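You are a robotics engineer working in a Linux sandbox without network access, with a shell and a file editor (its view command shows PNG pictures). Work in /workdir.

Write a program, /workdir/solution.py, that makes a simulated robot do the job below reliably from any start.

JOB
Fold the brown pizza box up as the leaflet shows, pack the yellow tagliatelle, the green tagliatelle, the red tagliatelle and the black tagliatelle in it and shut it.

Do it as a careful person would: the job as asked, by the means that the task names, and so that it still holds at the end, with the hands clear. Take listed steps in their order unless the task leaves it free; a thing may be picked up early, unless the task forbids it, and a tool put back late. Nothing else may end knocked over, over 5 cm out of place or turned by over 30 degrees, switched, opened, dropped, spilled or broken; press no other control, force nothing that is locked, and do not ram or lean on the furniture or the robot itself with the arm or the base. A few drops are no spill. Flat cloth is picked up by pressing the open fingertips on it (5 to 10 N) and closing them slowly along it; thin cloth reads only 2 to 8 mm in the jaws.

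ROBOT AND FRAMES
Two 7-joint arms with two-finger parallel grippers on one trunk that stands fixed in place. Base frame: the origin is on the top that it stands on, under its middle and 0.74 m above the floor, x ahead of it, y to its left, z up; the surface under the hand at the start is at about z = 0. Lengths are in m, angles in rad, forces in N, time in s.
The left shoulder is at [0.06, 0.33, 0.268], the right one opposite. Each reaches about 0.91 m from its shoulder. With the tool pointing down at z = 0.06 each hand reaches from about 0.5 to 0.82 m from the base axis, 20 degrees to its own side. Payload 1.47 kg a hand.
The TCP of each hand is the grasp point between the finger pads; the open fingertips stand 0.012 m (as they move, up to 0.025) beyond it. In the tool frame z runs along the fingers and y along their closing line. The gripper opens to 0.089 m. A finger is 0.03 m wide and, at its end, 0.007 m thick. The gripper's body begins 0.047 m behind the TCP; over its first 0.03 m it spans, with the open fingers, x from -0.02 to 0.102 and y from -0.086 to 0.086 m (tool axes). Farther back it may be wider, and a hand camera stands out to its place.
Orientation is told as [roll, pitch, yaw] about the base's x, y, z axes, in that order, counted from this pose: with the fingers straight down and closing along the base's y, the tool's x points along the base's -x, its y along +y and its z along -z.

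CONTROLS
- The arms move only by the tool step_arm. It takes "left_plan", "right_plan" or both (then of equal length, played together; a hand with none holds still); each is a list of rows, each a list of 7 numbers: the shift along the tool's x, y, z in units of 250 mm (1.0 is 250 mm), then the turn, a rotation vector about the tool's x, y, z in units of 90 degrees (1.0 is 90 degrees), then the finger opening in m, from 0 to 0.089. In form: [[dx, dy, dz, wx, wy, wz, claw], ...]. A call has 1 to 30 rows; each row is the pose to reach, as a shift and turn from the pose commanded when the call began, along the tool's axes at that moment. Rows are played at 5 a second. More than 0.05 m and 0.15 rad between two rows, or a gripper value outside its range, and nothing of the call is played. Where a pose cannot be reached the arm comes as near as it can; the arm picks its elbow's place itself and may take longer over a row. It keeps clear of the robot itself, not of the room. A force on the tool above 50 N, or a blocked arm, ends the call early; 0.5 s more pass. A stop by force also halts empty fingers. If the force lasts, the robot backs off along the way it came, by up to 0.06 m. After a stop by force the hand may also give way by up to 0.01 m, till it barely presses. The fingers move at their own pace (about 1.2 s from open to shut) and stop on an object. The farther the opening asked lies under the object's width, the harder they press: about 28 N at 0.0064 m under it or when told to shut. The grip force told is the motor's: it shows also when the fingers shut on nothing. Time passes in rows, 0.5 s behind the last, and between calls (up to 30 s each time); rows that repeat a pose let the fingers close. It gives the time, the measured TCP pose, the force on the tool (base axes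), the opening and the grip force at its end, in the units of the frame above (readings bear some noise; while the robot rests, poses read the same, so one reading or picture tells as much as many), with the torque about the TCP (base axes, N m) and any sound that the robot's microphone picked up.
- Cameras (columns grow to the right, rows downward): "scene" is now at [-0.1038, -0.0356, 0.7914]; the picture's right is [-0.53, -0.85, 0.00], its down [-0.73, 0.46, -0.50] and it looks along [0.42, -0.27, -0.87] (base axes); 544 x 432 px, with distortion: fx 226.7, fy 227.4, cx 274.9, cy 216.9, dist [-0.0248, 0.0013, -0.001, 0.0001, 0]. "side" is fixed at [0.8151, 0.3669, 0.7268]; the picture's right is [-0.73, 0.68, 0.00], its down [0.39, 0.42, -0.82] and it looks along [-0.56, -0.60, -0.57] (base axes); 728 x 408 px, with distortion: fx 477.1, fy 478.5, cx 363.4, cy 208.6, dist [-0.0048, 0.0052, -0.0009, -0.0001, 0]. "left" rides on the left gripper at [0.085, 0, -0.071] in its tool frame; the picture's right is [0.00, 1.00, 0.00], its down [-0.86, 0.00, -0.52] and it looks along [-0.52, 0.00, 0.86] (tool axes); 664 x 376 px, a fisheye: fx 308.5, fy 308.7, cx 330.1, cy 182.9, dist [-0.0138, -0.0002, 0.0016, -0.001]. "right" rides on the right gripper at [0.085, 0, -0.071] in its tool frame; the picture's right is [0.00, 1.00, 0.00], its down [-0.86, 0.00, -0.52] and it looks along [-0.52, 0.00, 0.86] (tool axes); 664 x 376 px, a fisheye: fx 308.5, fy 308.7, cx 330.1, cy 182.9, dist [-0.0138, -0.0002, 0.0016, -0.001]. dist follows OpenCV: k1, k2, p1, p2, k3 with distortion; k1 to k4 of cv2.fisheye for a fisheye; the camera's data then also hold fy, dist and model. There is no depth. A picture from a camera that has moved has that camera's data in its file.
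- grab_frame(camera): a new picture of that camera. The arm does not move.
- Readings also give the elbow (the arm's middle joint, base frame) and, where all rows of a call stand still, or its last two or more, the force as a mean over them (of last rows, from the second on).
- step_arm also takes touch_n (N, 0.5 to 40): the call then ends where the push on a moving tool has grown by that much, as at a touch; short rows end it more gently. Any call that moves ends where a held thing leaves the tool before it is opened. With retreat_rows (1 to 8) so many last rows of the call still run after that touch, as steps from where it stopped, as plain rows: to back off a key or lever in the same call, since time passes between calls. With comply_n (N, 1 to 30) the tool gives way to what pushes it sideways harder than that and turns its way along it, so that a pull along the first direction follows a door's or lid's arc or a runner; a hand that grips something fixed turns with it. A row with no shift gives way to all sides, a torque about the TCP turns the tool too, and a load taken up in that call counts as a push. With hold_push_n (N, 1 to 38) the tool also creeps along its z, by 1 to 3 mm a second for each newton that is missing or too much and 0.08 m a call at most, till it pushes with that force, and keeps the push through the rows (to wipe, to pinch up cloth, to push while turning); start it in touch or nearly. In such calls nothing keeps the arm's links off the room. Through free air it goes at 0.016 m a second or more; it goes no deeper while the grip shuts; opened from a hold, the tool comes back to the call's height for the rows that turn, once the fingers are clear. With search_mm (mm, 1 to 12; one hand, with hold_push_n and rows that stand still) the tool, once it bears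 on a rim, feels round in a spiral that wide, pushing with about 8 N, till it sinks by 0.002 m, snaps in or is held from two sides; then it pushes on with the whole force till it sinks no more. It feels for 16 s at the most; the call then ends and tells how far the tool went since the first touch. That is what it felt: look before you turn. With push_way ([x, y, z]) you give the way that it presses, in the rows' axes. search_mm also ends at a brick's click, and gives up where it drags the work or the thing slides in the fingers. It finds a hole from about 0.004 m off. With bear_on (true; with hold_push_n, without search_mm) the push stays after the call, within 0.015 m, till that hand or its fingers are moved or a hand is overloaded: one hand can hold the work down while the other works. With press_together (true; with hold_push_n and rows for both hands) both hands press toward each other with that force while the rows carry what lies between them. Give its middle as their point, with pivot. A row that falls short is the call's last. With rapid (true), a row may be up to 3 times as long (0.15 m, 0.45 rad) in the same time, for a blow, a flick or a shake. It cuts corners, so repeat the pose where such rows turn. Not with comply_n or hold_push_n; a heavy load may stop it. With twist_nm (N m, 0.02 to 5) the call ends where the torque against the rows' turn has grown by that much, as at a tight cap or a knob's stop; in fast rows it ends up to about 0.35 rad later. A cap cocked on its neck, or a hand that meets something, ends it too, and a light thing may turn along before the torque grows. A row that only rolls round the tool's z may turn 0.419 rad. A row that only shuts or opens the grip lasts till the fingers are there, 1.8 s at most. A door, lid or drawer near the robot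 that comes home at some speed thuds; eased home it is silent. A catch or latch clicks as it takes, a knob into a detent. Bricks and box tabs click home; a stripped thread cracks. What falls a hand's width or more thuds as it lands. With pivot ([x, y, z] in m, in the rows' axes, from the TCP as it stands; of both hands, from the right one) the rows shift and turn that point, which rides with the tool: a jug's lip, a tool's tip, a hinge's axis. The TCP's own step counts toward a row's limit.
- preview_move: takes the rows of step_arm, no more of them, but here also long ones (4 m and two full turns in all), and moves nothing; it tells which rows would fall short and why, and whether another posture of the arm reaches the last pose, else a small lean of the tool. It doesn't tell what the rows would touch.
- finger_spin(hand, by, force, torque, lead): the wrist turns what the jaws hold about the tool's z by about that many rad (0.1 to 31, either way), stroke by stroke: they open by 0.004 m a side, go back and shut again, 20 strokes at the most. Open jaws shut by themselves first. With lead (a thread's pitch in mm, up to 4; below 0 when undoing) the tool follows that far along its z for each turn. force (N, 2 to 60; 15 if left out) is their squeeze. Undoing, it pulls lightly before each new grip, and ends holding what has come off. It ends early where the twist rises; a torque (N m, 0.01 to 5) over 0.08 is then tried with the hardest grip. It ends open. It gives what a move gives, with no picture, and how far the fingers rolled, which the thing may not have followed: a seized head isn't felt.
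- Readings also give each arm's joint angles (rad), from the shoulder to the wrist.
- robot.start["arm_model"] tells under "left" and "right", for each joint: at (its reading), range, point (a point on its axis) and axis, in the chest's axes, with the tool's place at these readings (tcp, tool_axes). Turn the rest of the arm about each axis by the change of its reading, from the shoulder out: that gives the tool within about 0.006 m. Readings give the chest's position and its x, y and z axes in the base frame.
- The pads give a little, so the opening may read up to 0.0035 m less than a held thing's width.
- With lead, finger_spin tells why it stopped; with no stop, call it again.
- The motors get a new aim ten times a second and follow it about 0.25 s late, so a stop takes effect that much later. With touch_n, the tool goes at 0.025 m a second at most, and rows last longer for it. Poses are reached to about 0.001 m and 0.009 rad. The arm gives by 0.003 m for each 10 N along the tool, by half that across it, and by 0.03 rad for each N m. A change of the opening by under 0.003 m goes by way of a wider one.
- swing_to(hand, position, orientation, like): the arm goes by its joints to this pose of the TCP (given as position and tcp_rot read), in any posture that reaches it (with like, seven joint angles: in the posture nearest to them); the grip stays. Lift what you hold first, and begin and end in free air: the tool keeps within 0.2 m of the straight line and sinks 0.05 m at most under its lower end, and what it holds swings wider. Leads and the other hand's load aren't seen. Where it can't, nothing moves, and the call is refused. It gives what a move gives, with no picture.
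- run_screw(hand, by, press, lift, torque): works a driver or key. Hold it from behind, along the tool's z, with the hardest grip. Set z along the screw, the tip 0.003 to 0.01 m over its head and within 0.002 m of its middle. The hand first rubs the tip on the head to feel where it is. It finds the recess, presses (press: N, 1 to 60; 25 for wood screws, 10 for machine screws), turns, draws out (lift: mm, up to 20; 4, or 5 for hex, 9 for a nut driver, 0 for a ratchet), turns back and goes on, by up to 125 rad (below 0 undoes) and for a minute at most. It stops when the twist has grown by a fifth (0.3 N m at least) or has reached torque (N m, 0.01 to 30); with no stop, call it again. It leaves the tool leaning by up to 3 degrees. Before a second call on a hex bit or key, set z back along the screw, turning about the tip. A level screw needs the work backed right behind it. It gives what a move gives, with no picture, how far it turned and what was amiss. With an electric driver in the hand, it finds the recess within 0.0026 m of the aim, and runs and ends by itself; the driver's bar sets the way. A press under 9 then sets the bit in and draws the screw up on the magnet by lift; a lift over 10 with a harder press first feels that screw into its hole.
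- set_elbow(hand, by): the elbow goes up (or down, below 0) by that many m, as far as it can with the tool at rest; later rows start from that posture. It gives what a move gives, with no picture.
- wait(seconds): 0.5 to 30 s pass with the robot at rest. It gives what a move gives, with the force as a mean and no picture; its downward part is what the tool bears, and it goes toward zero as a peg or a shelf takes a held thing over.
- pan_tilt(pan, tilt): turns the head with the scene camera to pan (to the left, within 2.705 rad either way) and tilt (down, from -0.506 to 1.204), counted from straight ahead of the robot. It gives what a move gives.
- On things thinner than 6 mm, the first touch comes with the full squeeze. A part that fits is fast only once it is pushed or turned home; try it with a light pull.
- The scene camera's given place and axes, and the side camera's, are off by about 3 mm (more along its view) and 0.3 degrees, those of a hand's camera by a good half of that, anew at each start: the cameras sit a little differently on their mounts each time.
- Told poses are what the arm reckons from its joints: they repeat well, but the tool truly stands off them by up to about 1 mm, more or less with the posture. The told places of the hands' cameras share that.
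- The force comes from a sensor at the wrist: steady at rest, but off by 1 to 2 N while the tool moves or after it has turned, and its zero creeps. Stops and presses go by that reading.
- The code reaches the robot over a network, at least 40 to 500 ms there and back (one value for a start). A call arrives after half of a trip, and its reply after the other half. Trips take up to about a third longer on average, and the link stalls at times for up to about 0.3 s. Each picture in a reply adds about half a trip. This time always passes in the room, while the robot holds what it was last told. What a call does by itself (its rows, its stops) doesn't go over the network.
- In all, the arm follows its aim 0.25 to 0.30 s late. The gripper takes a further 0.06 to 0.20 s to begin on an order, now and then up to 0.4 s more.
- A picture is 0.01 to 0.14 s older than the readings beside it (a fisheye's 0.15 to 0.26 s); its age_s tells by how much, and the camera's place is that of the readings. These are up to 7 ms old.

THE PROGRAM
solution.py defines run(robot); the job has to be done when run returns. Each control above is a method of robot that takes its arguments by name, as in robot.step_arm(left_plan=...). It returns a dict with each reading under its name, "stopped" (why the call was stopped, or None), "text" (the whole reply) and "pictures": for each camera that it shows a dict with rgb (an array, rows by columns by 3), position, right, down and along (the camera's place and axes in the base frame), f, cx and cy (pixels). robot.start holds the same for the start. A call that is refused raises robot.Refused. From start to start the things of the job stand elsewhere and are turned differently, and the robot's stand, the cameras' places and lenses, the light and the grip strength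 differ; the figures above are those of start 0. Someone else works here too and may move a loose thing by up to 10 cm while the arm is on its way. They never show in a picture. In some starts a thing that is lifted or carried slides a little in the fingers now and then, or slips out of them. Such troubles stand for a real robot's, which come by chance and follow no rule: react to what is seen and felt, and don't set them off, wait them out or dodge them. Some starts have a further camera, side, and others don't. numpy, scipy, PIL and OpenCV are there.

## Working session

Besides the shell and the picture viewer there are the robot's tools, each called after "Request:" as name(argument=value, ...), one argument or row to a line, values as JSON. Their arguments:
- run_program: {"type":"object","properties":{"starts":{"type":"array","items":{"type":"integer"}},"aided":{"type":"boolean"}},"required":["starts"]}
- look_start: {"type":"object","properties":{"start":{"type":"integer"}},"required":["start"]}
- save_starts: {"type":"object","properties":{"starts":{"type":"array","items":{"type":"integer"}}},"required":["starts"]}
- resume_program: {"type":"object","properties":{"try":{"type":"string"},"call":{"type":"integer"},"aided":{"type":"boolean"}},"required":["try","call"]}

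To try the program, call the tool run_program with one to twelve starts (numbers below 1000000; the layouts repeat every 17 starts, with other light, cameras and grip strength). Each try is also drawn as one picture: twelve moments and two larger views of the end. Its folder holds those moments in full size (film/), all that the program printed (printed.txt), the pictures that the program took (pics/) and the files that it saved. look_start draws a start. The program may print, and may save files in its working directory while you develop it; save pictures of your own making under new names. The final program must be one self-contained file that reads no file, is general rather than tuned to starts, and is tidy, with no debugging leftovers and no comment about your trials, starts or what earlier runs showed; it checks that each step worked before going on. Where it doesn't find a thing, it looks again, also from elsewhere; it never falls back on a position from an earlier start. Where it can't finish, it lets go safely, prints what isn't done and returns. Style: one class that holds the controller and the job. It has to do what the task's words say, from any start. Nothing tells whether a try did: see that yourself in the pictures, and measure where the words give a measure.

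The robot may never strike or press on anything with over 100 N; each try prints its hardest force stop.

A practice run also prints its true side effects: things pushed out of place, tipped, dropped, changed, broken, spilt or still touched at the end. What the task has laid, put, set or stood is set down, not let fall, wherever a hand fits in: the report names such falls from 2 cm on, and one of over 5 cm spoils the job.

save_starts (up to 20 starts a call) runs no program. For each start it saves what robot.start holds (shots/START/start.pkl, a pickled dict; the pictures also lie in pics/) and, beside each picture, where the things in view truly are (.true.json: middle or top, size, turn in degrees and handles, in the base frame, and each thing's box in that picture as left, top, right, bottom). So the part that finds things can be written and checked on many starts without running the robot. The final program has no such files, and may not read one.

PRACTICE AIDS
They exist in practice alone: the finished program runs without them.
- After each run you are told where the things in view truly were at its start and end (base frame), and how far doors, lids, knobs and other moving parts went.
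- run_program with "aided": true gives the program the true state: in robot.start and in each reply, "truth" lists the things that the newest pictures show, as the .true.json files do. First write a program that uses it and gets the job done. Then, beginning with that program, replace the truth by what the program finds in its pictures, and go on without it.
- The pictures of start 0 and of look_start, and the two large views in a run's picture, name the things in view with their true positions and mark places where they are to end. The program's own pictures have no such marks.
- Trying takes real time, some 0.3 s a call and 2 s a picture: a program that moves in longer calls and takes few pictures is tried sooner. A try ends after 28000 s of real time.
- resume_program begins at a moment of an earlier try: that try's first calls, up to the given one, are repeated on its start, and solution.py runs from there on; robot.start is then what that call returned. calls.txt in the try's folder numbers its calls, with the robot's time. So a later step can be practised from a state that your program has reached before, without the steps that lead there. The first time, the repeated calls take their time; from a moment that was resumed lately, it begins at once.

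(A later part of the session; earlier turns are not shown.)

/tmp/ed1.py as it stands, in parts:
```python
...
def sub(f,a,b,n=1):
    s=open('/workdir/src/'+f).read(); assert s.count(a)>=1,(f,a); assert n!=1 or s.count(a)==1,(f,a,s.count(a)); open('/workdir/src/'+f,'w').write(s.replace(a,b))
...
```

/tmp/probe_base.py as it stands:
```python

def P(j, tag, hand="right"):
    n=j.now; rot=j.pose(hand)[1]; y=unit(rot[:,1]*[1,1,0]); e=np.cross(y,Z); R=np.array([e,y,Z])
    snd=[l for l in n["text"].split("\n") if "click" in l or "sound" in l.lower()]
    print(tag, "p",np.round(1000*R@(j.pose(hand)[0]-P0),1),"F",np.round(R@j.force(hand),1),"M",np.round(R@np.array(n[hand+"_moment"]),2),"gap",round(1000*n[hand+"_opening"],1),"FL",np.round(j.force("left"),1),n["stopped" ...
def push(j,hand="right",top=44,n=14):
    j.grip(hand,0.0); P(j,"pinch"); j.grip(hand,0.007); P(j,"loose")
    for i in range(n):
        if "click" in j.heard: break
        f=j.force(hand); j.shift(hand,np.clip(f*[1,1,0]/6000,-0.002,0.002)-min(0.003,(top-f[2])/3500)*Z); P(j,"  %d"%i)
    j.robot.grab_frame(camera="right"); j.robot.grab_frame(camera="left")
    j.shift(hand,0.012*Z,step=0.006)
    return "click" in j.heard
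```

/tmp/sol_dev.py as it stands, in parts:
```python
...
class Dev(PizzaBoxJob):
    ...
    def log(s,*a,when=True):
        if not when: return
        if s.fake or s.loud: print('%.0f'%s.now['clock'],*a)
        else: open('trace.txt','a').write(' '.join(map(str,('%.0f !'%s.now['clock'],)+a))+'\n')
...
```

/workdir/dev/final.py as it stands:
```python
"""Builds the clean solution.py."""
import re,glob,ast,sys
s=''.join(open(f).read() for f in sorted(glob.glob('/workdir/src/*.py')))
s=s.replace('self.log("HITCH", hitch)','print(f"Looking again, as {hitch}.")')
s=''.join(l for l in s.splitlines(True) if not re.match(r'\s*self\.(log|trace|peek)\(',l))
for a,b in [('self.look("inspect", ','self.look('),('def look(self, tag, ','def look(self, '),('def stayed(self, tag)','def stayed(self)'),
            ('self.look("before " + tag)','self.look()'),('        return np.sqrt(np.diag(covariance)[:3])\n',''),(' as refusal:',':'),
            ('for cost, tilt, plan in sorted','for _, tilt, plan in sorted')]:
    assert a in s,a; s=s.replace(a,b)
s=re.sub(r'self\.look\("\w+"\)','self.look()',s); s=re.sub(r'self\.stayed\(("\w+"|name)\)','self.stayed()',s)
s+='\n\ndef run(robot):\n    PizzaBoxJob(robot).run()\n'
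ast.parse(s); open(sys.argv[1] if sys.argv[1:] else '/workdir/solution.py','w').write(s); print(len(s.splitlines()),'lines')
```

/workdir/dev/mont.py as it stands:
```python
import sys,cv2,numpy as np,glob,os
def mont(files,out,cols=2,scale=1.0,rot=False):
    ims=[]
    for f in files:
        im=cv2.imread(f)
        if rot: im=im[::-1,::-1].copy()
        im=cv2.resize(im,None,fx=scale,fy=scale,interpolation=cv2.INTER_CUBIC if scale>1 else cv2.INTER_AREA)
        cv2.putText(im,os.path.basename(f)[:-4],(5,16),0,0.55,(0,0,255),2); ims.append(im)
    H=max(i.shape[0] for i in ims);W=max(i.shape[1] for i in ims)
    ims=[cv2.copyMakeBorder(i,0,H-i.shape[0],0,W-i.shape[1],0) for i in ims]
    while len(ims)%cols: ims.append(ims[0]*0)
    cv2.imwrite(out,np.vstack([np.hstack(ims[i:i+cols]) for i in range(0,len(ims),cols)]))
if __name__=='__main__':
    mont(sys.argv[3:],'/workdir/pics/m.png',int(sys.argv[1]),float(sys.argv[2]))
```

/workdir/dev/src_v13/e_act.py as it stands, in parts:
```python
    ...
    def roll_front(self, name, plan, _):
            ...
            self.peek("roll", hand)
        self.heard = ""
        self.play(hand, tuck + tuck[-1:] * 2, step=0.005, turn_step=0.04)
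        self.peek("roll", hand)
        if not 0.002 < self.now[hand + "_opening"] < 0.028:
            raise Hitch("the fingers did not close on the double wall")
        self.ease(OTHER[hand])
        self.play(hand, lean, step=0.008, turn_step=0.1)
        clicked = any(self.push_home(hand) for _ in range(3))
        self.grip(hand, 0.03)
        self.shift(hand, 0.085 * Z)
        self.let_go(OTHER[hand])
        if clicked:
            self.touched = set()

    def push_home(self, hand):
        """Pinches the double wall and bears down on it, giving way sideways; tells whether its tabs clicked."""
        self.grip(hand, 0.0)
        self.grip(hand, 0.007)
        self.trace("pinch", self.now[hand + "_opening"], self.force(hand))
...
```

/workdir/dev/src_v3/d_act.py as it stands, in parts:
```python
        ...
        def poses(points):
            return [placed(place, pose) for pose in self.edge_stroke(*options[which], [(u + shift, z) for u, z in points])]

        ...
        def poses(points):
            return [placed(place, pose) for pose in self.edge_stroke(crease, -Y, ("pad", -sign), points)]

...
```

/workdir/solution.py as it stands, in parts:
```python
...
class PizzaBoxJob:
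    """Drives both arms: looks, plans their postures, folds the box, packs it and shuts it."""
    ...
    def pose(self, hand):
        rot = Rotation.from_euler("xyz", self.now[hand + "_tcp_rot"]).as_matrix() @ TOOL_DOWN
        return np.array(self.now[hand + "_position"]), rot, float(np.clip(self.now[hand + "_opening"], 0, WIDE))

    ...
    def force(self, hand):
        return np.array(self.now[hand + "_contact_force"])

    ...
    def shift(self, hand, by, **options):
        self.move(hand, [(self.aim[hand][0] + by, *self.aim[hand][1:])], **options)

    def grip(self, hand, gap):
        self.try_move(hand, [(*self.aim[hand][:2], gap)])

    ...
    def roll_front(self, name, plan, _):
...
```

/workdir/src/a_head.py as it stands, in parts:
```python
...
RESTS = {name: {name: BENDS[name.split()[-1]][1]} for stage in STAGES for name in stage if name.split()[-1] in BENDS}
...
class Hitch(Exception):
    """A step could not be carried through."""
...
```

```bash
cd /workdir; cp dev/clean_v13.py solution.py; head -24 runs/075_start222/printed.txt | cut -c1-170; grep -h -A0 "pinch" runs/07[0-2]*/trace.txt | head -30 | cut -c1-120; P=runs/075_start222/pics; ls $P/*.png; python dev/mont.py 2 1.0 $(ls $P/*right.png | tail -3) $(ls $P/*left.png | tail -3)
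```

```text
[ 0.3371 -0.4386  0.0528] [[-0.66262908 -0.37123119 -0.65046914]
 [-0.2762579   0.92841809 -0.24843797]
 [ 0.69613524  0.01507502 -0.71775238]] [ 0.27589881 -0.28703241  0.00790154]
start p [0. 0. 0.] F [ 8.3  3.  37.3] M [ 0.77  0.01 -0.53] gap 20.7 FL [ 0.1 -2.2  4.7] None []
pinch p [-0.1 -0.1 -0.5] F [ 9.1  2.4 35.6] M [ 0.84  0.08 -0.55] gap 20.7 FL [ 0.1 -2.2  4.8] None []
loose p [-0.2 -0.8  0.2] F [ 1.1 -3.2  0.7] M [ 0.35  0.18 -0.13] gap 18.9 FL [ 0.  -1.   5.9] None []
  0 p [-0.4 -0.3 -1.3] F [ 6.6  4.3 45.5] M [ 0.91 -0.01 -0.6 ] gap 19.6 FL [ 0.1 -0.9  5.6] None []
  1 p [-0.4 -0.  -1.4] F [ 5.1  3.5 43.4] M [ 0.85  0.01 -0.56] gap 19.6 FL [ 0.  -1.   5.4] None []
  2 p [-0.4  0.3 -1.6] F [ 4.5  1.4 42.8] M [ 0.77  0.04 -0.55] gap 19.1 FL [ 0.1 -0.9  5.3] None []
  3 p [-0.3  0.3 -2. ] F [ 3.2  2.  43.1] M [ 0.76  0.09 -0.55] gap 19.1 FL [-0.1 -1.1  5.4] None []
  4 p [-0.3  0.3 -2.2] F [ 3.4  2.1 42.5] M [ 0.73  0.11 -0.52] gap 19.1 FL [ 0.2 -1.   5.4] None []
  5 p [-0.1  0.3 -3.1] F [ 1.2  1.1 43.1] M [ 0.72  0.13 -0.54] gap 19.6 FL [ 0.  -1.1  5.4] None []
  6 p [-0.1  0.3 -3.3] F [ 1.3  1.  42.5] M [ 0.73  0.13 -0.54] gap 19.1 FL [-0.1 -1.2  5.2] None []
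  7 p [-0.3  0.4 -3.7] F [ 1.5  1.  42.9] M [ 0.71  0.12 -0.54] gap 19.6 FL [ 0.1 -1.1  5.2] None []
  8 p [ 0.1  0.7 -4.4] F [ 0.7 -0.8 42.2] M [ 0.68  0.17 -0.53] gap 19.6 FL [ 0.2 -1.1  5.4] None []
  9 p [ 0.1  0.7 -4.9] F [ 0.8 -1.1 42.7] M [ 0.68  0.12 -0.56] gap 19.6 FL [ 0.1 -1.1  5.2] None []
shift 0.03
pinch p [22.3  1.8 -6.6] F [-2.4 -3.7  4. ] M [0.39 0.32 0.09] gap 17.3 FL [2.2 1.  6.8] None []
loose p [22.3  0.3 -6.3] F [ 0.8 -3.5 -0.1] M [ 0.25  0.19 -0.01] gap 15.2 FL [2.3 1.1 6.6] None []
  0 p [22.4  1.2 -6.5] F [-5.3 -1.6 16.2] M [0.34 0.26 0.14] gap 15.2 FL [2.1 1.1 6.6] None []
  1 p [22.5  1.1 -6.6] F [-5.5  0.3 22.2] M [0.36 0.4  0.09] gap 14.7 FL [2.1 1.  6.5] None []
  2 p [22.6  0.7 -8.1] F [-4.4  0.2 26.4] M [0.34 0.56 0.12] gap 15.2 FL [2.2 1.  6.4] None []
  3 p [ 23.2   1.  -10.7] F [-2.4  1.4 28.2] M [0.36 0.59 0.13] gap 15.2 FL [2.  1.2 6.5] None []
  4 p [ 23.7   0.6 -14.3] F [-1.3 -0.6 25.7] M [0.27 0.49 0.13] gap 14.5 FL [2.2 1.1 6.3] None []
424 pinch 0.0101 [ 1.  -6.1  0.9]
--
713 pinch 0.0185 [ 1.4 -1.8  1.1]
--
734 pinch 0.0108 [ 2.9 -2.8  0.2]
--
398 pinch 0.0097 [-0.5  0.3  1.2]
--
433 pinch 0.0099 [ 3.4 -2.3  0.7]
--
460 pinch 0.0095 [-0.9 -1.2 -1.3]
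--
448 pinch 0.0101 [0.6 0.  0.6]
--
368 pinch 0.0096 [0.1 1.  0.6]
--
427 pinch 0.0101 [-2.9  1.5  4. ]
--
445 pinch 0.0109 [-2.8  1.   5.4]
--
496 pinch 0.0101 [ 1.6 -0.7  0.8]
runs/075_start222/pics/424_right.png
runs/075_start222/pics/425_left.png
runs/075_start222/pics/442_right.png
runs/075_start222/pics/443_left.png
runs/075_start222/pics/459_right.png
runs/075_start222/pics/460_left.png
```

View /workdir/pics/m.png

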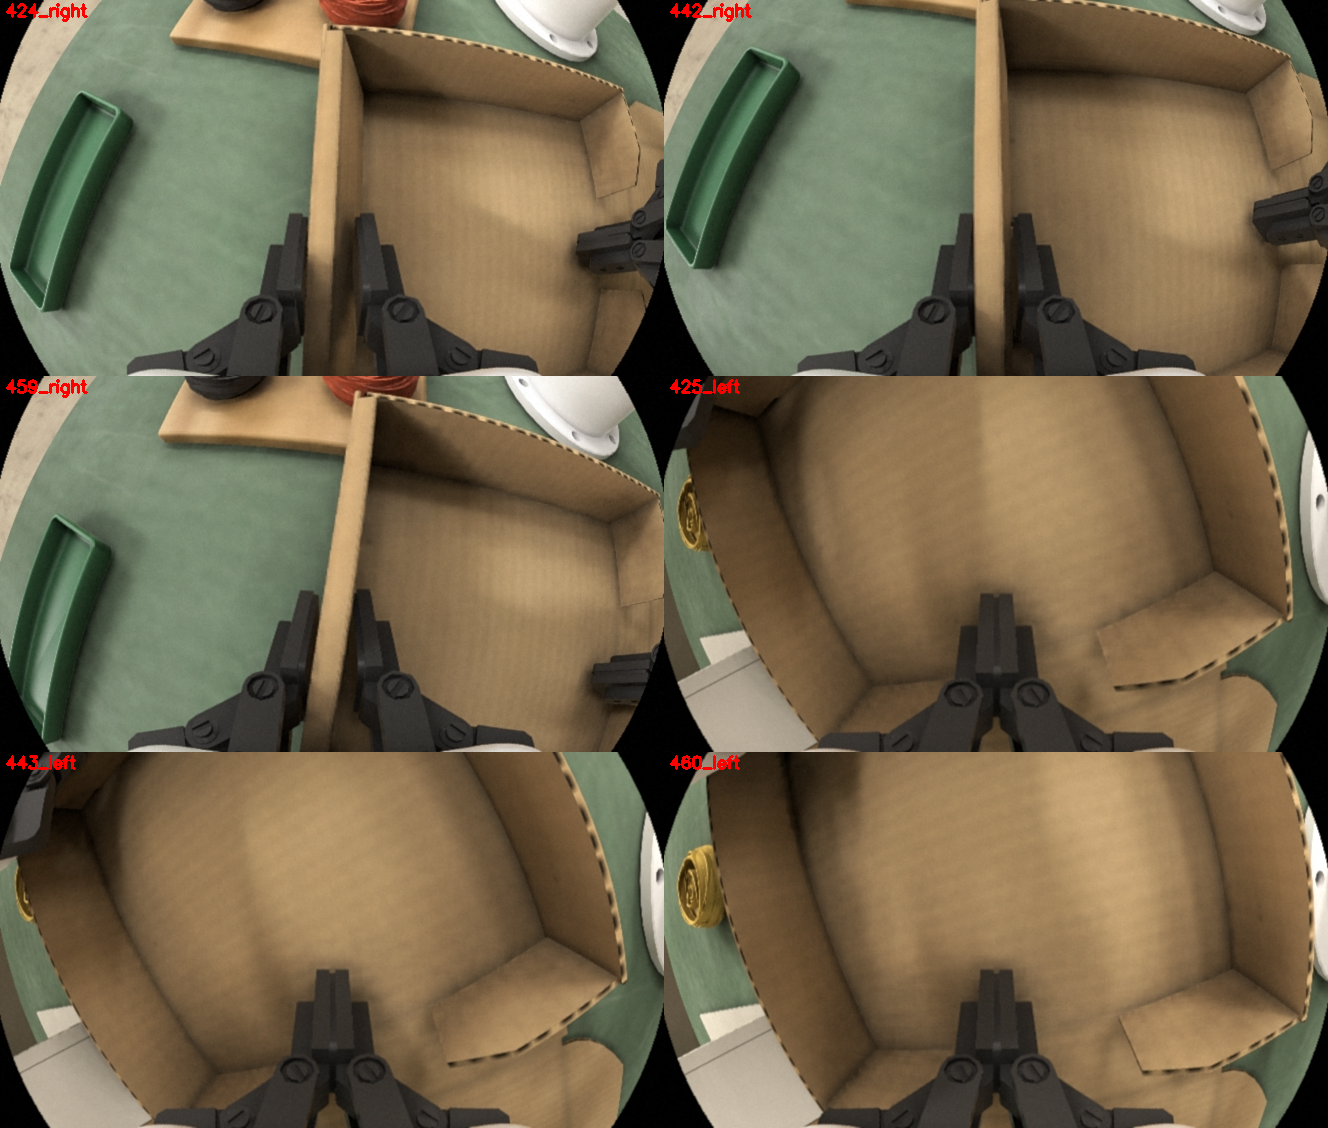

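```bash
cd /workdir; cat > /tmp/p2.py <<'E'
def run(robot):
    global P0
    j=PizzaBoxJob(robot); P0=j.pose("right")[0]; P(j,"start"); h="right"
    j.grip(h,0.0); P(j,"pinch")
    for k in range(4):
        j.shift(h,0.006*Z,step=0.006); P(j,"pulled")
        if j.now[h+"_opening"]<0.0125: break
        j.grip(h,0.03); j.shift(h,-0.009*Z); P(j,"down"); j.grip(h,0.0); P(j,"pinch")
    j.grip(h,0.007); P(j,"loose")
    for i in range(14):
        if "click" in j.heard: break
        f=j.force(h); j.shift(h,np.clip(f*[1,1,0]/6000,-0.002,0.002)-min(0.003,(44-f[2])/3500)*Z); P(j,"  %d"%i)
E
cat dev/clean_v13.py /tmp/probe_base.py /tmp/p2.py > solution.py
```

```text
(no output)
```

Request:
resume_program(
  try="074_start222",
  call=368,
)

```text
start 222: the program ran to its end; ended at 611 s after 23 calls; force stops 0; side effects: tasting box is still touched; tasting box front is still touched; tasting box roll is still touched; tasting box inner is still touched; picture: runs/076_start222/film.png
truly, at the start (base frame, m): brown pizza box middle [0.142, -0.149, 0.002], turned 6.0 degrees; yellow tagliatelle middle [0.469, -0.36, 0.014], turned 102.0 degrees; brown pizza box inside top [0.142, -0.147, 0.003], turned 6.0 degrees; green tagliatelle middle [0.559, -0.579, 0.014], turned 37.0 degrees; red tagliatelle middle [0.181, -0.47, 0.026], turned 176.0 degrees; black tagliatelle middle [0.19, -0.557, 0.026], turned -144.0 degrees; leaflet middle [0.447, -0.06, 0.133], turned -80.0 degrees; brown pizza box right back ear middle [0.247, -0.015, 0.002], turned to 0.0 degrees (shut 90.0, open 0.0); brown pizza box right side middle [0.26, -0.137, 0.002], turned to 0.0 degrees (shut 90.0, open 0.0); brown pizza box right lid wing middle [0.225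, 0.105, 0.002], turned to 0.0 degrees (shut 90.0, open 0.0); pasta board middle [0.136, -0.519, 0.006], turned -84.0 degrees; brown pizza box right front ear middle [0.272, -0.259, 0.002], turned to -0.0 degrees (shut 90.0, open 0.0); brown pizza box back wall middle [0.13, -0.027, 0.002], turned to -0.0 degrees (shut 90.0, open 0.0); brown pizza box lid middle [0.118, 0.091, 0.002], turned to 0.0 degrees (shut 90.0, open 0.0); brown pizza box front wall middle [0.154, -0.272, 0.002], turned to -0.0 degrees (shut 90.0, open 0.0); crumb tray middle [0.37, -0.62, 0.01], turned -3.0 degrees
truly, at the end (base frame, m): brown pizza box middle [0.295, -0.358, 0.002], turned 18.0 degrees; yellow tagliatelle middle [0.469, -0.36, 0.014], turned 102.0 degrees; brown pizza box inside top [0.295, -0.356, 0.003], turned 18.0 degrees; green tagliatelle middle [0.559, -0.579, 0.014], turned 37.0 degrees; red tagliatelle middle [0.176, -0.479, 0.026], turned 175.0 degrees; black tagliatelle middle [0.184, -0.566, 0.026], turned -145.0 degrees; brown pizza box inner wall middle [0.324, -0.443, 0.029], turned to 92.7 degrees (shut 90.0, open 0.0); brown pizza box front wall middle [0.326, -0.45, 0.028], turned to 89.6 degrees (shut 90.0, open 0.0); brown pizza box wall top middle [0.325, -0.446, 0.055], turned to 87.8 degrees (shut 90.0, open 0.0); brown pizza box back wall middle [0.257, -0.241, 0.002], turned to 0.0 degrees (shut 90.0, open 0.0); brown pizza box right back ear middle [0.325, -0.247, 0.028], turned to 84.4 degrees (shut 90.0, open 0.0); brown pizza box left back ear middle [0.206, -0.287, 0.029], turned to 86.4 degrees (shut 90.0, open 0.0); brown pizza box right side middle [0.383, -0.329, 0.028], turned to 89.1 degrees (shut 90.0, open 0.0); brown pizza box left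 side middle [0.208, -0.387, 0.028], turned to 89.1 degrees (shut 90.0, open 0.0); brown pizza box lid middle [0.219, -0.129, 0.002], turned to -0.0 degrees (shut 90.0, open 0.0); crumb tray middle [0.37, -0.62, 0.01], turned -3.0 degrees
truly, parts that move: brown pizza box right back ear turns from 90 (shut) to 0 (open) degrees: 0 at the start, 0 to 84.4 on the way, 84.4 at the end; brown pizza box right side turns from 90 (shut) to 0 (open) degrees: 0 at the start, 0 to 89.4 on the way, 89.1 at the end; brown pizza box right lid wing turns from 90 (shut) to 0 (open) degrees: 0 at the start, 0 to 0 on the way, 0 at the end; brown pizza box right front ear turns from 90 (shut) to 0 (open) degrees: -0 at the start, -0 to -0 on the way, -0 at the end; brown pizza box back wall turns from 90 (shut) to 0 (open) degrees: -0 at the start, -0 to 1.7 on the way, 0 at the end; brown pizza box lid turns from 90 (shut) to 0 (open) degrees: 0 at the start, -0.1 to 0 on the way, -0 at the end; brown pizza box front wall turns from 90 (shut) to 0 (open) degrees: -0 at the start, -0 to 90.5 on the way, 89.6 at the end; brown pizza box wall top turns from 90 (shut) to 0 (open) degrees: 91.5 at the start, 69 to 91.5 on the way, 87.8 at the end
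start p [0. 0. 0.] F [ 8.3  3.  37.3] M [ 0.77  0.01 -0.53] gap 20.7 FL [ 0.1 -2.2  4.7] None []
pinch p [-0.1 -0.1 -0.5] F [ 9.   2.4 35.3] M [ 0.84  0.08 -0.54] gap 20.7 FL [ 0.2 -2.3  4.8] None []
pulled p [-0.8  0.3 -0.6] F [12.2  0.4 19.1] M [ 0.81  0.08 -0.55] gap 20.5 FL [ 0.1 -2.4  5. ] None []
down p [ -9.4   0.7 -16.7] F [2.9 1.  1.6] M [ 0.2   0.18 -0.13] gap 30.8 FL [ 0.1 -1.3  5.4] None []
pinch p [-10.8  -0.4 -16.4] F [ 0.6 -2.2  2.4] M [ 0.46  0.09 -0.2 ] gap 21.2 FL [ 1.1 -2.   5.3] None []
pulled p [-10.6  -1.8 -10.7] F [ 1.1 -5.2  0. ] M [ 0.2  -0.17 -0.3 ] gap 14.7 FL [0.6 0.6 6.5] None []
down p [-10.8  -1.7 -16.2] F [-3.4 -3.2 11.5] M [ 0.11 -0.48 -0.18] gap 29.9 FL [0.4 0.  6.2] None []
pinch p [-10.2  -2.7 -16.4] F [-2.4 -6.7 10.6] M [ 0.02 -0.33 -0.42] gap 13.6 FL [0.5 0.5 6.3] None []
pulled p [ -9.3  -2.2 -14.6] F [ 0.7 -6.2 -2.1] M [-0.22 -0.39 -0.31] gap 13.1 FL [-0.1  2.3  7.5] None []
down p [-10.2   0.7 -16.7] F [-6.5  3.3 22.2] M [-0.13 -1.04  0.04] gap 29.7 FL [0.1 1.1 6.7] None []
pinch p [ -9.5  -2.5 -17.5] F [-2.9 -3.1 19.6] M [ 0.11 -0.38 -0.79] gap 13.1 FL [1.4 1.7 6.9] None []
pulled p [ -8.4  -2.2 -16.5] F [ 2.5 -5.7 -0.7] M [-0.08 -0.61 -0.42] gap 12.4 FL [0.1 2.9 8.4] None []
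loose p [ -9.   -2.2 -16.6] F [ 1.2 -5.8 -0.1] M [ 0.06 -0.47 -0.38] gap 12.4 FL [0.1 2.3 7.5] None []
  0 p [ -9.   -2.3 -16.6] F [-1.5 -3.5  8.1] M [ 0.04 -0.61 -0.41] gap 12.4 FL [0.1 2.3 7.2] None []
  1 p [ -9.   -2.3 -16.6] F [-2.6  0.5 19.1] M [ 0.03 -0.55 -0.38] gap 12.4 FL [0.2 2.  6.9] None []
  2 p [ -9.   -2.4 -16.7] F [-4.7  2.  29.1] M [ 0.06 -0.52 -0.39] gap 12.4 FL [0.1 1.9 6.9] None []
  3 p [ -8.9  -2.4 -17.2] F [-5.4  3.8 38.2] M [ 0.02 -0.88 -0.48] gap 12.4 FL [0.4 2.  6.6] None []
  4 p [ -8.8  -2.5 -17.5] F [-4.2  3.8 41.4] M [ 0.08 -0.95 -0.48] gap 12.4 FL [0.3 1.5 6.6] None []
  5 p [ -8.6  -2.4 -17.7] F [-4.5  1.2 43.6] M [ 0.1  -1.09 -0.49] gap 12.4 FL [0.5 1.6 6.4] None []
  6 p [ -8.5  -2.5 -18. ] F [-1.8  1.7 40.5] M [ 0.1  -1.05 -0.51] gap 12.4 FL [0.3 1.7 6.8] None []
  7 p [ -8.4  -2.7 -19.6] F [-1.5 -1.3 39.3] M [-0.15 -1.09 -0.26] gap 12.4 FL [0.5 1.7 6.7] None ['heard: click, click']
```

```bash
cd /workdir; cp dev/clean_v13.py solution.py; cut -c1-150 runs/076*/printed.txt
```

```text
start p [0. 0. 0.] F [ 8.3  3.  37.3] M [ 0.77  0.01 -0.53] gap 20.7 FL [ 0.1 -2.2  4.7] None []
pinch p [-0.1 -0.1 -0.5] F [ 9.   2.4 35.3] M [ 0.84  0.08 -0.54] gap 20.7 FL [ 0.2 -2.3  4.8] None []
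pulled p [-0.8  0.3 -0.6] F [12.2  0.4 19.1] M [ 0.81  0.08 -0.55] gap 20.5 FL [ 0.1 -2.4  5. ] None []
down p [ -9.4   0.7 -16.7] F [2.9 1.  1.6] M [ 0.2   0.18 -0.13] gap 30.8 FL [ 0.1 -1.3  5.4] None []
pinch p [-10.8  -0.4 -16.4] F [ 0.6 -2.2  2.4] M [ 0.46  0.09 -0.2 ] gap 21.2 FL [ 1.1 -2.   5.3] None []
pulled p [-10.6  -1.8 -10.7] F [ 1.1 -5.2  0. ] M [ 0.2  -0.17 -0.3 ] gap 14.7 FL [0.6 0.6 6.5] None []
down p [-10.8  -1.7 -16.2] F [-3.4 -3.2 11.5] M [ 0.11 -0.48 -0.18] gap 29.9 FL [0.4 0.  6.2] None []
pinch p [-10.2  -2.7 -16.4] F [-2.4 -6.7 10.6] M [ 0.02 -0.33 -0.42] gap 13.6 FL [0.5 0.5 6.3] None []
pulled p [ -9.3  -2.2 -14.6] F [ 0.7 -6.2 -2.1] M [-0.22 -0.39 -0.31] gap 13.1 FL [-0.1  2.3  7.5] None []
down p [-10.2   0.7 -16.7] F [-6.5  3.3 22.2] M [-0.13 -1.04  0.04] gap 29.7 FL [0.1 1.1 6.7] None []
pinch p [ -9.5  -2.5 -17.5] F [-2.9 -3.1 19.6] M [ 0.11 -0.38 -0.79] gap 13.1 FL [1.4 1.7 6.9] None []
pulled p [ -8.4  -2.2 -16.5] F [ 2.5 -5.7 -0.7] M [-0.08 -0.61 -0.42] gap 12.4 FL [0.1 2.9 8.4] None []
loose p [ -9.   -2.2 -16.6] F [ 1.2 -5.8 -0.1] M [ 0.06 -0.47 -0.38] gap 12.4 FL [0.1 2.3 7.5] None []
  0 p [ -9.   -2.3 -16.6] F [-1.5 -3.5  8.1] M [ 0.04 -0.61 -0.41] gap 12.4 FL [0.1 2.3 7.2] None []
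  1 p [ -9.   -2.3 -16.6] F [-2.6  0.5 19.1] M [ 0.03 -0.55 -0.38] gap 12.4 FL [0.2 2.  6.9] None []
  2 p [ -9.   -2.4 -16.7] F [-4.7  2.  29.1] M [ 0.06 -0.52 -0.39] gap 12.4 FL [0.1 1.9 6.9] None []
  3 p [ -8.9  -2.4 -17.2] F [-5.4  3.8 38.2] M [ 0.02 -0.88 -0.48] gap 12.4 FL [0.4 2.  6.6] None []
  4 p [ -8.8  -2.5 -17.5] F [-4.2  3.8 41.4] M [ 0.08 -0.95 -0.48] gap 12.4 FL [0.3 1.5 6.6] None []
  5 p [ -8.6  -2.4 -17.7] F [-4.5  1.2 43.6] M [ 0.1  -1.09 -0.49] gap 12.4 FL [0.5 1.6 6.4] None []
  6 p [ -8.5  -2.5 -18. ] F [-1.8  1.7 40.5] M [ 0.1  -1.05 -0.51] gap 12.4 FL [0.3 1.7 6.8] None []
  7 p [ -8.4  -2.7 -19.6] F [-1.5 -1.3 39.3] M [-0.15 -1.09 -0.26] gap 12.4 FL [0.5 1.7 6.7] None ['heard: click, click']
```

```bash
cd /workdir; python - <<'E'
exec(open('/tmp/ed1.py').read())
sub('e_act.py','''        clicked = any(self.push_home(hand) for _ in range(3))
''','''        clicked = any(self.push_home(hand, lean[-1][0][2] - 0.004) for _ in range(3))
''')
sub('e_act.py','''        if clicked:
            self.touched = set()

    def push_home(self, hand):
        """Pinches the double wall and bears down on it, giving way sideways; tells whether its tabs clicked."""
        self.grip(hand, 0.0)
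''','''        if not clicked:
            self.folds.update(RESTS[name])
            raise Hitch("the double wall did not click home")
        self.touched = set()

    def pinch_wall(self, hand, depth):
        """Pinches the double wall. While it gapes, takes a new hold at the given depth and draws it up, which closes it."""
        self.grip(hand, 0.0)
        for _ in range(3):
            if self.now[hand + "_opening"] < WALL_THICKNESS or "click" in self.heard:
                return
            self.grip(hand, 0.03)
            self.shift(hand, (depth - self.aim[hand][0][2]) * Z)
            self.grip(hand, 0.0)
            self.shift(hand, 0.007 * Z)

    def push_home(self, hand, depth):
        """Pinches the double wall and bears down on it, giving way sideways; tells whether its tabs clicked."""
        self.pinch_wall(hand, depth)
''')
E
grep -n "WALL_HEIGHT" src/a_head.py; grep -n "def placed" -A5 src/*.py
```

```text
25:WALL_HEIGHT = 0.0565
src/a_head.py:211:def placed(place, pose):
src/a_head.py-212-    """A pose given in the box frame, for the box at place (x, y, yaw)."""
src/a_head.py-213-    rot = turn(Z, place[2])
src/a_head.py-214-    return rot @ pose[0] + [place[0], place[1], 0], rot @ pose[1], pose[2]
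src/a_head.py-215-
src/a_head.py-216-
```

```bash
cd /workdir; sed -i 's/^WALL_HEIGHT = 0.0565$/WALL_HEIGHT, WALL_THICKNESS = 0.0565, 0.013/' src/a_head.py; python dev/final.py; diff dev/clean_v13.py solution.py; cat > /tmp/mock.py <<'E'
import numpy as np
ns={}; exec(open('/workdir/solution.py').read(),ns); J=ns['PizzaBoxJob']
for gaps,click in (([0.010],True),([0.02,0.0147,0.0124],True),([0.02]*99,False)):
    j=J.__new__(J); j.heard=""; j.place=np.array([.3,0,.2]); j.folds=dict.fromkeys(ns['PANELS'],0.0); j.touched={'x'}; g=iter(gaps); log=[]
    j.now={'right_opening':0.01,'right_contact_force':[0,0,10.]}; j.aim={'right':(np.array([0,0,.04]),np.eye(3),0)}
    def grip(h,gap):
        log.append(('g',gap))
        if gap==0: j.now['right_opening']=next(g,0.01)
    def move(h,poses,**o):
        j.aim[h]=poses[-1]; log.append(round(float(poses[-1][0][2]),4))
        if click and poses[-1][0][2]<0.03 and ('g',0.007) in log: j.heard+='click'
    j.grip=grip; j.move=move; j.pry=j.ease=j.let_go=lambda *a:None
    plan=type('P',(),dict(hand='right',stroke=0))
    try: j.roll_front('inner wall',plan,None); print('ok',j.touched,log[4:])
    except ns['Hitch'] as h: print('hitch',h,j.folds['front wall'],len(log))
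E
python /tmp/mock.py; cp solution.py dev/clean_v14.py; cp -r src dev/src_v14
```

```text
2088 lines
25c25
< WALL_HEIGHT = 0.0565
---
> WALL_HEIGHT, WALL_THICKNESS = 0.0565, 0.013
1536c1536
<         clicked = any(self.push_home(hand) for _ in range(3))
---
>         clicked = any(self.push_home(hand, lean[-1][0][2] - 0.004) for _ in range(3))
1540,1541c1540,1543
<         if clicked:
<             self.touched = set()
---
>         if not clicked:
>             self.folds.update(RESTS[name])
>             raise Hitch("the double wall did not click home")
>         self.touched = set()
1543,1544c1545,1546
<     def push_home(self, hand):
<         """Pinches the double wall and bears down on it, giving way sideways; tells whether its tabs clicked."""
---
>     def pinch_wall(self, hand, depth):
>         """Pinches the double wall. While it gapes, takes a new hold at the given depth and draws it up, which closes it."""
1545a1548,1558
>         for _ in range(3):
>             if self.now[hand + "_opening"] < WALL_THICKNESS or "click" in self.heard:
>                 return
>             self.grip(hand, 0.03)
>             self.shift(hand, (depth - self.aim[hand][0][2]) * Z)
>             self.grip(hand, 0.0)
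>             self.shift(hand, 0.007 * Z)
> 
>     def push_home(self, hand, depth):
>         """Pinches the double wall and bears down on it, giving way sideways; tells whether its tabs clicked."""
>         self.pinch_wall(hand, depth)
ok set() [0.0462, 0.0395, ('g', 0.0), ('g', 0.007), 0.0365, 0.0335, 0.0305, 0.0275, 0.0395, ('g', 0.03), 0.1245]
ok set() [0.0462, 0.0395, ('g', 0.0), ('g', 0.03), 0.0355, ('g', 0.0), 0.0425, ('g', 0.03), 0.0355, ('g', 0.0), 0.0425, ('g', 0.007), 0.0395, 0.0365, 0.0335, 0.0305, 0.0275, 0.0395, ('g', 0.03), 0.1245]
hitch the double wall did not click home 90 95
```

Request:
run_program(
  starts=[238,239,240,243,244,246,250,251,252,253],
)

```text
start 238: the program ran to its end; ended at 1021 s after 704 calls; force stops 0; side effects: none; picture: runs/077_start238/film.png
truly, at the start (base frame, m): brown pizza box middle [0.136, -0.154, 0.002], turned -1.0 degrees; yellow tagliatelle middle [0.506, -0.5, 0.014], turned 104.0 degrees; brown pizza box inside top [0.136, -0.152, 0.003], turned -1.0 degrees; green tagliatelle middle [0.556, -0.629, 0.014], turned -16.0 degrees; red tagliatelle middle [0.14, -0.465, 0.026], turned -160.0 degrees; black tagliatelle middle [0.184, -0.542, 0.026], turned -120.0 degrees; leaflet middle [0.41, -0.126, 0.133], turned -91.0 degrees; pasta board middle [0.118, -0.528, 0.006], turned -60.0 degrees; brown pizza box right back ear middle [0.255, -0.033, 0.002], turned to 0.0 degrees (shut 90.0, open 0.0); brown pizza box right lid wing middle [0.247, 0.089, 0.002], turned to 0.0 degrees (shut 90.0, open 0.0); brown pizza box right side middle [0.254, -0.155, 0.002], turned to 0.0 degrees (shut 90.0, open 0.0); crumb tray middle [0.37, -0.62, 0.01], turned -3.0 degrees; brown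 pizza box right front ear middle [0.253, -0.278, 0.002], turned to -0.0 degrees (shut 90.0, open 0.0); brown pizza box back wall middle [0.137, -0.031, 0.002], turned to -0.0 degrees (shut 90.0, open 0.0)
truly, at the end (base frame, m): brown pizza box middle [0.432, 0.312, 0.002], turned 33.0 degrees; yellow tagliatelle middle [0.461, 0.376, 0.017], turned -104.0 degrees; brown pizza box inside top [0.431, 0.313, 0.003], turned 33.0 degrees; green tagliatelle middle [0.413, 0.35, 0.017], turned 128.0 degrees; red tagliatelle middle [0.501, 0.314, 0.017], turned 20.0 degrees; brown pizza box left side middle [0.354, 0.263, 0.028], turned to 89.6 degrees (shut 90.0, open 0.0); brown pizza box left lid wing middle [0.356, 0.269, 0.03], turned to 90.4 degrees (shut 90.0, open 0.0); brown pizza box left front ear middle [0.429, 0.2, 0.028], turned to 89.6 degrees (shut 90.0, open 0.0); brown pizza box lid middle [0.428, 0.318, 0.051], turned to 94.2 degrees (shut 90.0, open 0.0); brown pizza box wall top middle [0.482, 0.233, 0.055], turned to 79.2 degrees (shut 90.0, open 0.0); brown pizza box inner wall middle [0.48, 0.236, 0.03], turned to 99.9 degrees (shut 90.0, open 0.0); brown pizza box front wall middle [0.484, 0.23, 0.028], turned to 89.6 degrees (shut 90.0, open 0.0); brown pizza box back wall middle [0.379, 0.394, 0.028], turned to 87.8 degrees (shut 90.0, open 0.0); brown pizza box right back ear middle [0.434, 0.424, 0.028], turned to 89.5 degrees (shut 90.0, open 0.0); brown pizza box right front ear middle [0.534, 0.267, 0.028], turned to 89.6 degrees (shut 90.0, open 0.0); brown pizza box right lid wing middle [0.503, 0.363, 0.03], turned to 88.1 degrees (shut 90.0, open 0.0)
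truly, parts that move: brown pizza box right back ear turns from 90 (shut) to 0 (open) degrees: 0 at the start, -24.6 to 162.5 on the way, 89.5 at the end; brown pizza box right lid wing turns from 90 (shut) to 0 (open) degrees: 0 at the start, 0 to 153.1 on the way, 88.1 at the end; brown pizza box right side turns from 90 (shut) to 0 (open) degrees: 0 at the start, 0 to 146.7 on the way, 89.6 at the end; brown pizza box right front ear turns from 90 (shut) to 0 (open) degrees: -0 at the start, -24.3 to 172 on the way, 89.6 at the end; brown pizza box back wall turns from 90 (shut) to 0 (open) degrees: -0 at the start, -0.3 to 90.5 on the way, 87.8 at the end; brown pizza box inner wall turns from 90 (shut) to 0 (open) degrees: -0 at the start, -0 to 126.7 on the way, 99.9 at the end; brown pizza box lid flap turns from 90 (shut) to 0 (open) degrees: 0 at the start, 0 to 113.1 on the way, 85.6 at the end; brown pizza box front wall turns from 90 (shut) to 0 (open) degrees: -0 at the start, -0.2 to 90.6 on the way, 89.6 at the end
89 s: right side done.
171 s: left side done.
197 s: right front ear done.
218 s: left back ear done.
265 s: right back ear done.
313 s: left front ear done.
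403 s: inner wall done.
444 s: lid flap done.
512 s: left lid wing done.
572 s: right lid wing done.
639 s: back wall done.
673 s: yellow done.
703 s: green done.
731 s: red done.
760 s: black done.
1020 s: lid done.
The box is folded, packed and shut.

start 239: the program ran to its end; ended at 1031 s after 672 calls; force stops 1, the hardest at 50 N; side effects: none; picture: runs/077_start239/film.png
truly, at the start (base frame, m): brown pizza box middle [0.142, -0.149, 0.002], turned 6.0 degrees; yellow tagliatelle middle [0.469, -0.36, 0.014], turned 102.0 degrees; brown pizza box inside top [0.142, -0.147, 0.003], turned 6.0 degrees; green tagliatelle middle [0.559, -0.579, 0.014], turned 37.0 degrees; red tagliatelle middle [0.181, -0.47, 0.026], turned 176.0 degrees; black tagliatelle middle [0.19, -0.557, 0.026], turned -144.0 degrees; leaflet middle [0.447, -0.06, 0.133], turned -80.0 degrees; pasta board middle [0.136, -0.519, 0.006], turned -84.0 degrees; brown pizza box right back ear middle [0.247, -0.015, 0.002], turned to 0.0 degrees (shut 90.0, open 0.0); brown pizza box right side middle [0.26, -0.137, 0.002], turned to 0.0 degrees (shut 90.0, open 0.0); crumb tray middle [0.37, -0.62, 0.01], turned -3.0 degrees; brown pizza box right lid wing middle [0.225, 0.105, 0.002], turned to 0.0 degrees (shut 90.0, open 0.0); brown pizza box right front ear middle [0.272, -0.259, 0.002], turned to -0.0 degrees (shut 90.0, open 0.0)
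truly, at the end (base frame, m): brown pizza box middle [0.273, -0.316, 0.002], turned 10.0 degrees; yellow tagliatelle middle [0.302, -0.274, 0.017], turned 31.0 degrees; brown pizza box inside top [0.273, -0.315, 0.003], turned 10.0 degrees; green tagliatelle middle [0.226, -0.285, 0.017], turned -34.0 degrees; brown pizza box wall top middle [0.289, -0.408, 0.054], turned to 94.2 degrees (shut 90.0, open 0.0); brown pizza box right front ear middle [0.35, -0.398, 0.028], turned to 89.6 degrees (shut 90.0, open 0.0); brown pizza box front wall middle [0.29, -0.412, 0.028], turned to 89.5 degrees (shut 90.0, open 0.0); brown pizza box inner wall middle [0.288, -0.405, 0.028], turned to 85.1 degrees (shut 90.0, open 0.0); brown pizza box lid flap middle [0.288, -0.4, 0.028], turned to 86.0 degrees (shut 90.0, open 0.0); leaflet middle [0.453, -0.062, 0.133], turned -81.0 degrees; brown pizza box back wall middle [0.256, -0.22, 0.028], turned to 87.7 degrees (shut 90.0, open 0.0); brown pizza box right back ear middle [0.318, -0.214, 0.028], turned to 89.5 degrees (shut 90.0, open 0.0); brown pizza box left front ear middle [0.228, -0.419, 0.028], turned to 89.6 degrees (shut 90.0, open 0.0); brown pizza box lid middle [0.272, -0.309, 0.052], turned to 93.7 degrees (shut 90.0, open 0.0); brown pizza box right lid wing middle [0.358, -0.297, 0.031], turned to 89.2 degrees (shut 90.0, open 0.0); brown pizza box right side middle [0.363, -0.301, 0.028], turned to 89.9 degrees (shut 90.0, open 0.0)
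truly, parts that move: brown pizza box right back ear turns from 90 (shut) to 0 (open) degrees: 0 at the start, -27.8 to 156.7 on the way, 89.5 at the end; brown pizza box right side turns from 90 (shut) to 0 (open) degrees: 0 at the start, 0 to 148.2 on the way, 89.9 at the end; brown pizza box right lid wing turns from 90 (shut) to 0 (open) degrees: 0 at the start, 0 to 151.4 on the way, 89.2 at the end; brown pizza box right front ear turns from 90 (shut) to 0 (open) degrees: -0 at the start, -27.8 to 155.5 on the way, 89.6 at the end; brown pizza box inner wall turns from 90 (shut) to 0 (open) degrees: -0 at the start, -0 to 110 on the way, 85.1 at the end; brown pizza box wall top turns from 90 (shut) to 0 (open) degrees: -0 at the start, -0 to 97 on the way, 94.2 at the end; brown pizza box back wall turns from 90 (shut) to 0 (open) degrees: -0 at the start, -0.2 to 90.5 on the way, 87.7 at the end; brown pizza box front wall turns from 90 (shut) to 0 (open) degrees: -0 at the start, -0.1 to 90.5 on the way, 89.5 at the end
98 s: right side done.
187 s: left side done.
208 s: left back ear done.
261 s: right back ear done.
333 s: right front ear done.
407 s: left front ear done.
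547 s: inner wall done.
Looking again, as the left arm was stopped.
628 s: lid flap done.
670 s: left lid wing done.
769 s: right lid wing done.
814 s: back wall done.
848 s: yellow done.
879 s: green done.
908 s: red done.
936 s: black done.
1030 s: lid done.
The box is folded, packed and shut.

start 240: the program ran to its end; ended at 671 s after 487 calls; force stops 0; side effects: none; picture: runs/077_start240/film.png
truly, at the start (base frame, m): brown pizza box middle [0.11, -0.165, 0.002], turned 2.0 degrees; yellow tagliatelle middle [0.391, -0.491, 0.014], turned 91.0 degrees; brown pizza box inside top [0.11, -0.163, 0.003], turned 2.0 degrees; green tagliatelle middle [0.558, -0.528, 0.014], turned 1.0 degrees; red tagliatelle middle [0.14, -0.466, 0.026], turned 175.0 degrees; black tagliatelle middle [0.147, -0.554, 0.026], turned -145.0 degrees; leaflet middle [0.51, -0.165, 0.133], turned -94.0 degrees; brown pizza box right back ear middle [0.224, -0.038, 0.002], turned to 0.0 degrees (shut 90.0, open 0.0); brown pizza box right lid wing middle [0.21, 0.084, 0.002], turned to 0.0 degrees (shut 90.0, open 0.0); brown pizza box right side middle [0.228, -0.161, 0.002], turned to 0.0 degrees (shut 90.0, open 0.0); pasta board middle [0.094, -0.514, 0.006], turned -85.0 degrees; brown pizza box back wall middle [0.106, -0.041, 0.002], turned to -0.0 degrees (shut 90.0, open 0.0); brown pizza box right front ear middle [0.232, -0.283, 0.002], turned to -0.0 degrees (shut 90.0, open 0.0); brown pizza box lid middle [0.102, 0.077, 0.002], turned to 0.0 degrees (shut 90.0, open 0.0)
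truly, at the end (base frame, m): brown pizza box middle [0.268, -0.117, 0.002], turned -1.0 degrees; yellow tagliatelle middle [0.31, -0.079, 0.017], turned 120.0 degrees; brown pizza box inside top [0.268, -0.115, 0.003], turned -1.0 degrees; green tagliatelle middle [0.232, -0.079, 0.017], turned 32.0 degrees; red tagliatelle middle [0.304, -0.155, 0.017], turned -35.0 degrees; black tagliatelle middle [0.226, -0.154, 0.017], turned 4.0 degrees; brown pizza box back wall middle [0.27, -0.019, 0.028], turned to 87.7 degrees (shut 90.0, open 0.0); brown pizza box right back ear middle [0.332, -0.025, 0.028], turned to 89.5 degrees (shut 90.0, open 0.0); brown pizza box left back ear middle [0.208, -0.022, 0.028], turned to 89.6 degrees (shut 90.0, open 0.0); brown pizza box lid middle [0.268, -0.11, 0.053], turned to 93.5 degrees (shut 90.0, open 0.0); brown pizza box right lid wing middle [0.355, -0.115, 0.032], turned to 89.7 degrees (shut 90.0, open 0.0); brown pizza box right side middle [0.36, -0.119, 0.028], turned to 89.5 degrees (shut 90.0, open 0.0); brown pizza box left lid wing middle [0.181, -0.111, 0.032], turned to 90.6 degrees (shut 90.0, open 0.0); brown pizza box left side middle [0.176, -0.114, 0.028], turned to 89.5 degrees (shut 90.0, open 0.0); brown pizza box wall top middle [0.266, -0.21, 0.055], turned to 87.1 degrees (shut 90.0, open 0.0); leaflet middle [0.51, -0.165, 0.133], turned -94.0 degrees
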